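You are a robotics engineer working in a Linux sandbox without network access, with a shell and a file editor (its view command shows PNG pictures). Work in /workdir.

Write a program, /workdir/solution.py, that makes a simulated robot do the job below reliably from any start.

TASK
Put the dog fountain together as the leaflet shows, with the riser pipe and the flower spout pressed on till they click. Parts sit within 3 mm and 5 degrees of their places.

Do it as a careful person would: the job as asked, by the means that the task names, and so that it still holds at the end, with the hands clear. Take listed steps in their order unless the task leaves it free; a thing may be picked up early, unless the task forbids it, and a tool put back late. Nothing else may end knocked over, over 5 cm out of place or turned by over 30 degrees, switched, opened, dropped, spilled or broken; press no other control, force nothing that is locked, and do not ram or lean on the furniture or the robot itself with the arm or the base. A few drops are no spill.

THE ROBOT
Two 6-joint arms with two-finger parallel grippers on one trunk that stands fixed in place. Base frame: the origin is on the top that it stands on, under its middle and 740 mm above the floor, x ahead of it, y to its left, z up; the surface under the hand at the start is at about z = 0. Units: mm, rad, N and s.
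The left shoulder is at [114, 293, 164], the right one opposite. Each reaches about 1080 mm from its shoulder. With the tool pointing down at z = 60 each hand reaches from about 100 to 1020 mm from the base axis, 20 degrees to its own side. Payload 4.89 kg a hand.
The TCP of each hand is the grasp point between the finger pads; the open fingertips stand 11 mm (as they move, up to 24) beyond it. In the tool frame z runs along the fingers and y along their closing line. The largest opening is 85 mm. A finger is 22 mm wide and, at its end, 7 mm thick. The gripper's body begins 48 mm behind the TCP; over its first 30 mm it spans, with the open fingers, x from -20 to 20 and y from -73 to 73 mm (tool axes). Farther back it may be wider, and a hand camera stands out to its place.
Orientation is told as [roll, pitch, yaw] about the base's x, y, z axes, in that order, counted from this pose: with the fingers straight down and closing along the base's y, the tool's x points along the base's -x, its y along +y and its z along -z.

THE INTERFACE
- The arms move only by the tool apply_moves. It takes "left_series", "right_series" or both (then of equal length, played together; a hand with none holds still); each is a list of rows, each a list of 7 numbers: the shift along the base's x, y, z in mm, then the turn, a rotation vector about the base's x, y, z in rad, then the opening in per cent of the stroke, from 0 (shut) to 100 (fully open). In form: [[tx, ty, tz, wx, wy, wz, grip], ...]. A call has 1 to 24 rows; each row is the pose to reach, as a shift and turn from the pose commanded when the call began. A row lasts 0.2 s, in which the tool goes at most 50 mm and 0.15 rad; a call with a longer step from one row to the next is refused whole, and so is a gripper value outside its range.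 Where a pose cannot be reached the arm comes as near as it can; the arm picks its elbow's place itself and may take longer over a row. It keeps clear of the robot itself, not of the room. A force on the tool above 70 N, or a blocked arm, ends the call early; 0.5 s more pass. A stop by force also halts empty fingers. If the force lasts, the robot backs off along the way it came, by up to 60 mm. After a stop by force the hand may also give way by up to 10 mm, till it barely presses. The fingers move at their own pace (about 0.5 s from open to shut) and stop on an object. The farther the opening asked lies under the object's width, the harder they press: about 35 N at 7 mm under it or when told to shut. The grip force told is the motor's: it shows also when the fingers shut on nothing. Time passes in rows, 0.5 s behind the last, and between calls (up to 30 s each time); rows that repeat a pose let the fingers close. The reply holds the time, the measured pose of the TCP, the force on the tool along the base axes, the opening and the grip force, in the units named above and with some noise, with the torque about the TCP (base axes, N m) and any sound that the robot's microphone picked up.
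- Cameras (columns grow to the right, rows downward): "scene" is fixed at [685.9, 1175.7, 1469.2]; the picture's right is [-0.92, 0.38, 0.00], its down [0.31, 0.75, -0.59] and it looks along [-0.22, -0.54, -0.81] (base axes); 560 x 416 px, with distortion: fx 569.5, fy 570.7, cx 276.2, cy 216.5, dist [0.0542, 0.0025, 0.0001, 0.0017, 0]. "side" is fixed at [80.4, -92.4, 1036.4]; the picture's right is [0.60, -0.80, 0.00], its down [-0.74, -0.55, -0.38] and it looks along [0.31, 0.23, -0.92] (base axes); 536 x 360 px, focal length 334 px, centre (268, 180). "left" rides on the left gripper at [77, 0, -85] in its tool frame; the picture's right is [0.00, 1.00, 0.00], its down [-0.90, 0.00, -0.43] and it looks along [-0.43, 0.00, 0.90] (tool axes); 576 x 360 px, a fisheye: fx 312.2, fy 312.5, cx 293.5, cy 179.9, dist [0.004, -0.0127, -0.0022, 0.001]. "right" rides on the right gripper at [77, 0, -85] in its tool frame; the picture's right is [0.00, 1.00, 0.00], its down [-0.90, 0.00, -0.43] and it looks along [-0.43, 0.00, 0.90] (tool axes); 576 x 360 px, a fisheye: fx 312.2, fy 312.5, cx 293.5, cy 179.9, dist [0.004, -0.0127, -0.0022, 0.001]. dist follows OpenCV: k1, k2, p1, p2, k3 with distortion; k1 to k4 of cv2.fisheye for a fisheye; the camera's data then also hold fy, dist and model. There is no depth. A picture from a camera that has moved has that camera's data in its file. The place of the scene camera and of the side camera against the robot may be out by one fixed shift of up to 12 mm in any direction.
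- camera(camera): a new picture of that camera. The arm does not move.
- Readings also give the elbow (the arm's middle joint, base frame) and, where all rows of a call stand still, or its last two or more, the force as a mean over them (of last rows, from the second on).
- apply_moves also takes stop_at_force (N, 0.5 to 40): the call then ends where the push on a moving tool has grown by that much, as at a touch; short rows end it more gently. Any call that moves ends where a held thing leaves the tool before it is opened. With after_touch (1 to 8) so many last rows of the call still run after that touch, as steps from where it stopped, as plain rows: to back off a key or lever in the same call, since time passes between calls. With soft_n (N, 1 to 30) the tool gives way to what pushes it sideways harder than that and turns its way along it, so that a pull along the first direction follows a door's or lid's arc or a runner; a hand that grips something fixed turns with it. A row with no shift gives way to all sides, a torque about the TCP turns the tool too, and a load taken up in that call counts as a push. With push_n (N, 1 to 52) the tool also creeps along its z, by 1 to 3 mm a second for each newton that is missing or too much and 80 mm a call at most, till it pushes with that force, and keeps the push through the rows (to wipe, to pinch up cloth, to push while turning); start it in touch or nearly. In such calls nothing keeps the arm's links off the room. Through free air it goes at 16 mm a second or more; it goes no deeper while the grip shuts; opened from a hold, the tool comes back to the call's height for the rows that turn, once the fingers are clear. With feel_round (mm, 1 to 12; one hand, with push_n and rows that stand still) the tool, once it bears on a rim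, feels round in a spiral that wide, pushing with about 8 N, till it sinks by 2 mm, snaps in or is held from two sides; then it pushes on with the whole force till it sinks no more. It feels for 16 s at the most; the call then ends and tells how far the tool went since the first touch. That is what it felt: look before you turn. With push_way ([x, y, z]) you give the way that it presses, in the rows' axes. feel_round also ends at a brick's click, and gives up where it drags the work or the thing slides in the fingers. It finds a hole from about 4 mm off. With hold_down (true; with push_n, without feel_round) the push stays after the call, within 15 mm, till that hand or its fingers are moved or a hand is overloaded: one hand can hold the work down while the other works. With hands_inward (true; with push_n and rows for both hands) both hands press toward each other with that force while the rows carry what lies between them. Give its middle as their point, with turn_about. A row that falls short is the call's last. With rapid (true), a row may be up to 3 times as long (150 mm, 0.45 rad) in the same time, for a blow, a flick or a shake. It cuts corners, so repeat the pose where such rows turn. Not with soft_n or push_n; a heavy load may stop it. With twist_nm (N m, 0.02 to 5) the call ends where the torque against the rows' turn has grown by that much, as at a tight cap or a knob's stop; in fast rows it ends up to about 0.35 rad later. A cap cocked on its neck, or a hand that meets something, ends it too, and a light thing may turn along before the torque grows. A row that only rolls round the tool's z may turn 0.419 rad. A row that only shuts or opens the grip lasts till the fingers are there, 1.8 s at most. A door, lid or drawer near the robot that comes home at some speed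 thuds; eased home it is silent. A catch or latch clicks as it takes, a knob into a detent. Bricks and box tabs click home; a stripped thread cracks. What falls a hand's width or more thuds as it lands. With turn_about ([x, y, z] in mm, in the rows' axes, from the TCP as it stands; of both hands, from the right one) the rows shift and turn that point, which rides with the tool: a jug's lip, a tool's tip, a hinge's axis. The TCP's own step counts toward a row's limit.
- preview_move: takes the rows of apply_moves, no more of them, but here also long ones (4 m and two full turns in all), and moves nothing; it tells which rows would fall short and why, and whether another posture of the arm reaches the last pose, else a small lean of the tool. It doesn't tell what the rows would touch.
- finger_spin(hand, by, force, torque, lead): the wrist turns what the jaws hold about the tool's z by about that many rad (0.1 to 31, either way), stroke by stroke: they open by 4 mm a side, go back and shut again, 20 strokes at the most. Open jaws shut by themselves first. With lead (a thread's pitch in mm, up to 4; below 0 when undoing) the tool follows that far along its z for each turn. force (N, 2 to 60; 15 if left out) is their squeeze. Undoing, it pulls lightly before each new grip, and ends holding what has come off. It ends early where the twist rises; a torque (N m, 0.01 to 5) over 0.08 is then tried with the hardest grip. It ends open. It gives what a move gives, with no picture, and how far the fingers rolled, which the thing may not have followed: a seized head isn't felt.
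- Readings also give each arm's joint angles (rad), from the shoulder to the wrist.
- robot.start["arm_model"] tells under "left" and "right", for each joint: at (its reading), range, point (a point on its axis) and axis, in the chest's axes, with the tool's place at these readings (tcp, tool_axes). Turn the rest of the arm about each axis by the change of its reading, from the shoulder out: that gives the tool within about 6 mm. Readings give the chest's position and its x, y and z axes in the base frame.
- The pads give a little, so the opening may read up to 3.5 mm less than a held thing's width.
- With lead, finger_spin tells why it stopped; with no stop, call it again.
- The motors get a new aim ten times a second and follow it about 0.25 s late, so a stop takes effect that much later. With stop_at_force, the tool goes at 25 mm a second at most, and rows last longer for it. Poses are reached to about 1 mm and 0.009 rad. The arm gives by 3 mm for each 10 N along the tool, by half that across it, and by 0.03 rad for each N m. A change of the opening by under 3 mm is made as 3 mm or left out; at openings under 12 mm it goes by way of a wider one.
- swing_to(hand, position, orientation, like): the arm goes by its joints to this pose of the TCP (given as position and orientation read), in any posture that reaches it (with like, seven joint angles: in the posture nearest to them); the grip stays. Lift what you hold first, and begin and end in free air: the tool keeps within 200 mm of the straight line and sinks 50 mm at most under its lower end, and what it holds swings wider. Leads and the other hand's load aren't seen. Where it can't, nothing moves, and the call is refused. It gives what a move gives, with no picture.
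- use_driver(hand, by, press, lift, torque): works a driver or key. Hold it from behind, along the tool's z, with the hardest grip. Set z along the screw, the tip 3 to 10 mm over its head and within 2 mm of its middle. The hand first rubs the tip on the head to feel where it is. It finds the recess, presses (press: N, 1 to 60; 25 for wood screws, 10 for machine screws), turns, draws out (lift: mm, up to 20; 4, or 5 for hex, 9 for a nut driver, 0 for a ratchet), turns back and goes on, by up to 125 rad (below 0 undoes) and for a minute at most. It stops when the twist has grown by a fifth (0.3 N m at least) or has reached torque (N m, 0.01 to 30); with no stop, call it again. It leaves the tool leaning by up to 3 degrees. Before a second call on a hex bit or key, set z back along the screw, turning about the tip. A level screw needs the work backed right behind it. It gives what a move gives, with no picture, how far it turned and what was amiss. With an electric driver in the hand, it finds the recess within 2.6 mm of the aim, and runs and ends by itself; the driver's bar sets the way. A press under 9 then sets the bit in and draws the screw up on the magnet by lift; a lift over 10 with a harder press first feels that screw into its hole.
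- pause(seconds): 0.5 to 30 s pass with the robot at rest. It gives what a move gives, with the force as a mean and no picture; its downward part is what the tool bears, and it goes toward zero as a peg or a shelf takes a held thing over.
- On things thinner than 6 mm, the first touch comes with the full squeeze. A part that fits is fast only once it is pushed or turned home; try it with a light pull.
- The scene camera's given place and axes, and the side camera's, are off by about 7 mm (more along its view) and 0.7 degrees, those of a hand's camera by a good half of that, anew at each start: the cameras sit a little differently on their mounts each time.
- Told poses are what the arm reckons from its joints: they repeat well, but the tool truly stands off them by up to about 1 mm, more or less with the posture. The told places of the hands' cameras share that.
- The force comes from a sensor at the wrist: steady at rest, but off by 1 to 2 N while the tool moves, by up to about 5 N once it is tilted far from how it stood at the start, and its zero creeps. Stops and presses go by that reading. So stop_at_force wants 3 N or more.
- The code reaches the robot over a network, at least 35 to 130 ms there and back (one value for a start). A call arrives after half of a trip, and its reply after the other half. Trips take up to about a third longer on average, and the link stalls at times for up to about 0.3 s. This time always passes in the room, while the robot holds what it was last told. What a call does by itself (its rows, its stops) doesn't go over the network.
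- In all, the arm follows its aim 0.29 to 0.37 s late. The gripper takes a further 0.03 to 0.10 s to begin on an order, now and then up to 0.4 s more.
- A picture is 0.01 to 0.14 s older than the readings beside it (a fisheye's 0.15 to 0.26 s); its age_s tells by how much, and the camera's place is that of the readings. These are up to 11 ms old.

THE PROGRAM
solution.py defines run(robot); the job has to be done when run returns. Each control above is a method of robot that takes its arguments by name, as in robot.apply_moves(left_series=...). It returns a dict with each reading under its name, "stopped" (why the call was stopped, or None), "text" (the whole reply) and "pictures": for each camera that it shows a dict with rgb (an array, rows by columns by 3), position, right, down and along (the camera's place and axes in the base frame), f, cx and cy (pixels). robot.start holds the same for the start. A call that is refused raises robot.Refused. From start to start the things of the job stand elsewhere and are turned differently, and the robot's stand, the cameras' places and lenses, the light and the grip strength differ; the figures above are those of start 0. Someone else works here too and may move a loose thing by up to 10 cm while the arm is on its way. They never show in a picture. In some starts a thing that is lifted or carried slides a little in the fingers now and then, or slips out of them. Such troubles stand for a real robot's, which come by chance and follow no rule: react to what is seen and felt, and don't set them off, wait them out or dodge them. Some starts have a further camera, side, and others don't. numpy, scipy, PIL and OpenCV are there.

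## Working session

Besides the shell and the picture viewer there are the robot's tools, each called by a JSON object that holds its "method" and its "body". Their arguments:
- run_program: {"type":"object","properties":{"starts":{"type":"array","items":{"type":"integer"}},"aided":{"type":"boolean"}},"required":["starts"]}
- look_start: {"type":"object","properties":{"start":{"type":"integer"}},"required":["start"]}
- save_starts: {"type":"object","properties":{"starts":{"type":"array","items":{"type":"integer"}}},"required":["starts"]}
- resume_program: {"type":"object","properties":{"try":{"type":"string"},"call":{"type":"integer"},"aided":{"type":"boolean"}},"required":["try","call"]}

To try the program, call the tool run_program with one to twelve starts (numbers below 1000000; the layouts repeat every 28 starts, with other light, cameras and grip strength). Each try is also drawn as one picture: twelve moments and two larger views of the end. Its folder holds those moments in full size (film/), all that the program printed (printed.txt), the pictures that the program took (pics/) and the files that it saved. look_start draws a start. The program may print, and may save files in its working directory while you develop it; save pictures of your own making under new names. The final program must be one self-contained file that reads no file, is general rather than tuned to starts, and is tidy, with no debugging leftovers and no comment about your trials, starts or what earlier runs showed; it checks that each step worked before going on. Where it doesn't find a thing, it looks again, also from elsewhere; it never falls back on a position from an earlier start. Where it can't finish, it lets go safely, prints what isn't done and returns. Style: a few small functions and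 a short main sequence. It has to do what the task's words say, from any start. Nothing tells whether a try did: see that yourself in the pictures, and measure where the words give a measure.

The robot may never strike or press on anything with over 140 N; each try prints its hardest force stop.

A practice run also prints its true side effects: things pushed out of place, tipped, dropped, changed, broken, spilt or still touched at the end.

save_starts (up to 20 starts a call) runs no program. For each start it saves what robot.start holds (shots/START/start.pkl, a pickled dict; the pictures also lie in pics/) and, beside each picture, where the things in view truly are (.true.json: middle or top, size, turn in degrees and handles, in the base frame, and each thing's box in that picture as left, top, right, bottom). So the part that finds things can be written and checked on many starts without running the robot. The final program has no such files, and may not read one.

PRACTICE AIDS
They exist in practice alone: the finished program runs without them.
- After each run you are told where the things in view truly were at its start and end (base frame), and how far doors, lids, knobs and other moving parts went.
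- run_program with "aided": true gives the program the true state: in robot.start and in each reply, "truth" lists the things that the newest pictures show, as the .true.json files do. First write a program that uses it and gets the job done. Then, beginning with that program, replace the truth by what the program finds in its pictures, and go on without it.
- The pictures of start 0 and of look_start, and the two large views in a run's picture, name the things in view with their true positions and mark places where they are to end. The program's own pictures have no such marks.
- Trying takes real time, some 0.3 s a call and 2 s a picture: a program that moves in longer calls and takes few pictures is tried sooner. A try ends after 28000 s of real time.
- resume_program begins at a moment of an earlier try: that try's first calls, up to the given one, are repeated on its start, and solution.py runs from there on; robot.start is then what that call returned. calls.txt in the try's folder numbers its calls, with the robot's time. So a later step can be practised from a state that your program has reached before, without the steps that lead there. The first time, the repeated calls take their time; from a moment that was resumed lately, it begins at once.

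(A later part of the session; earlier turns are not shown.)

View /tmp/a.png

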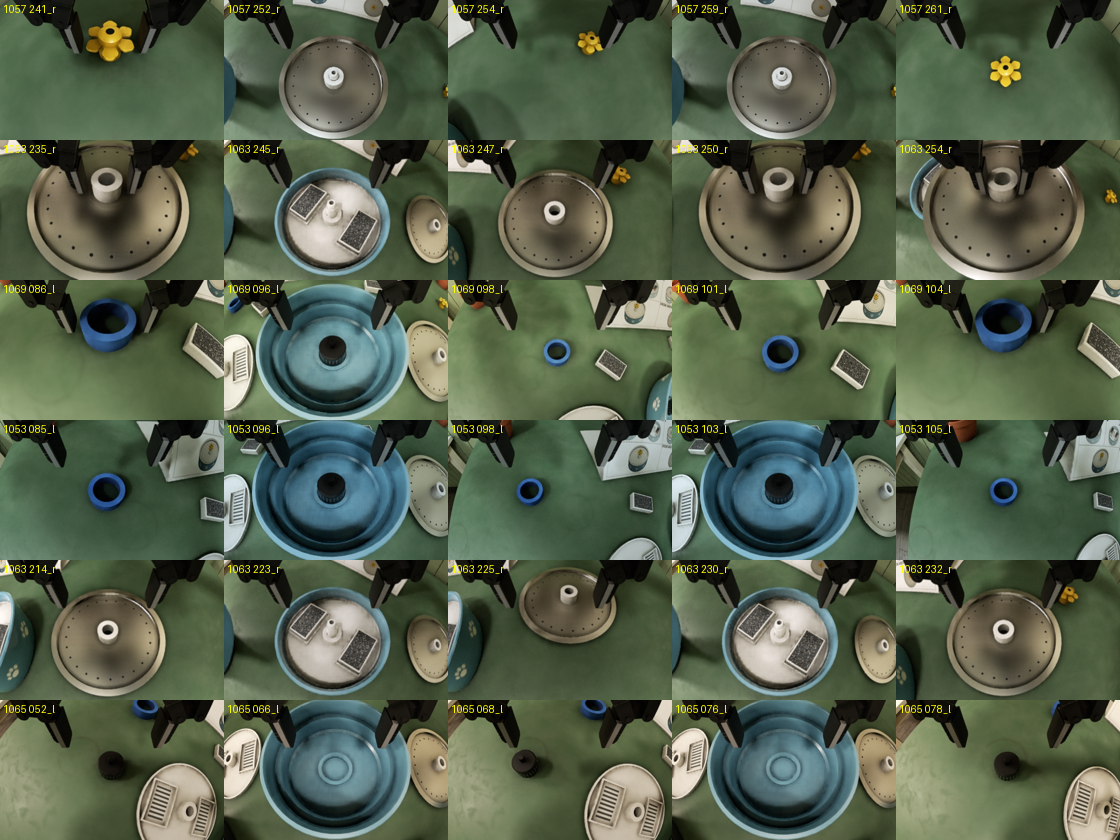

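View /tmp/b.png

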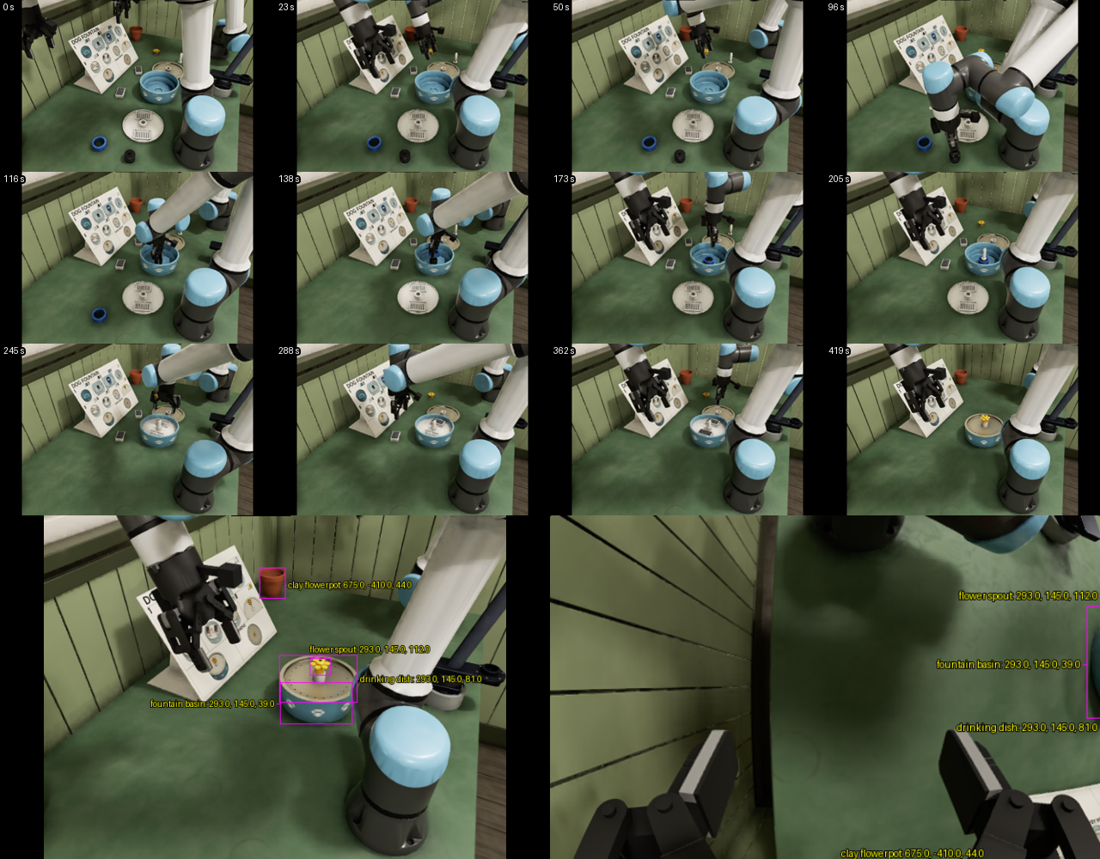

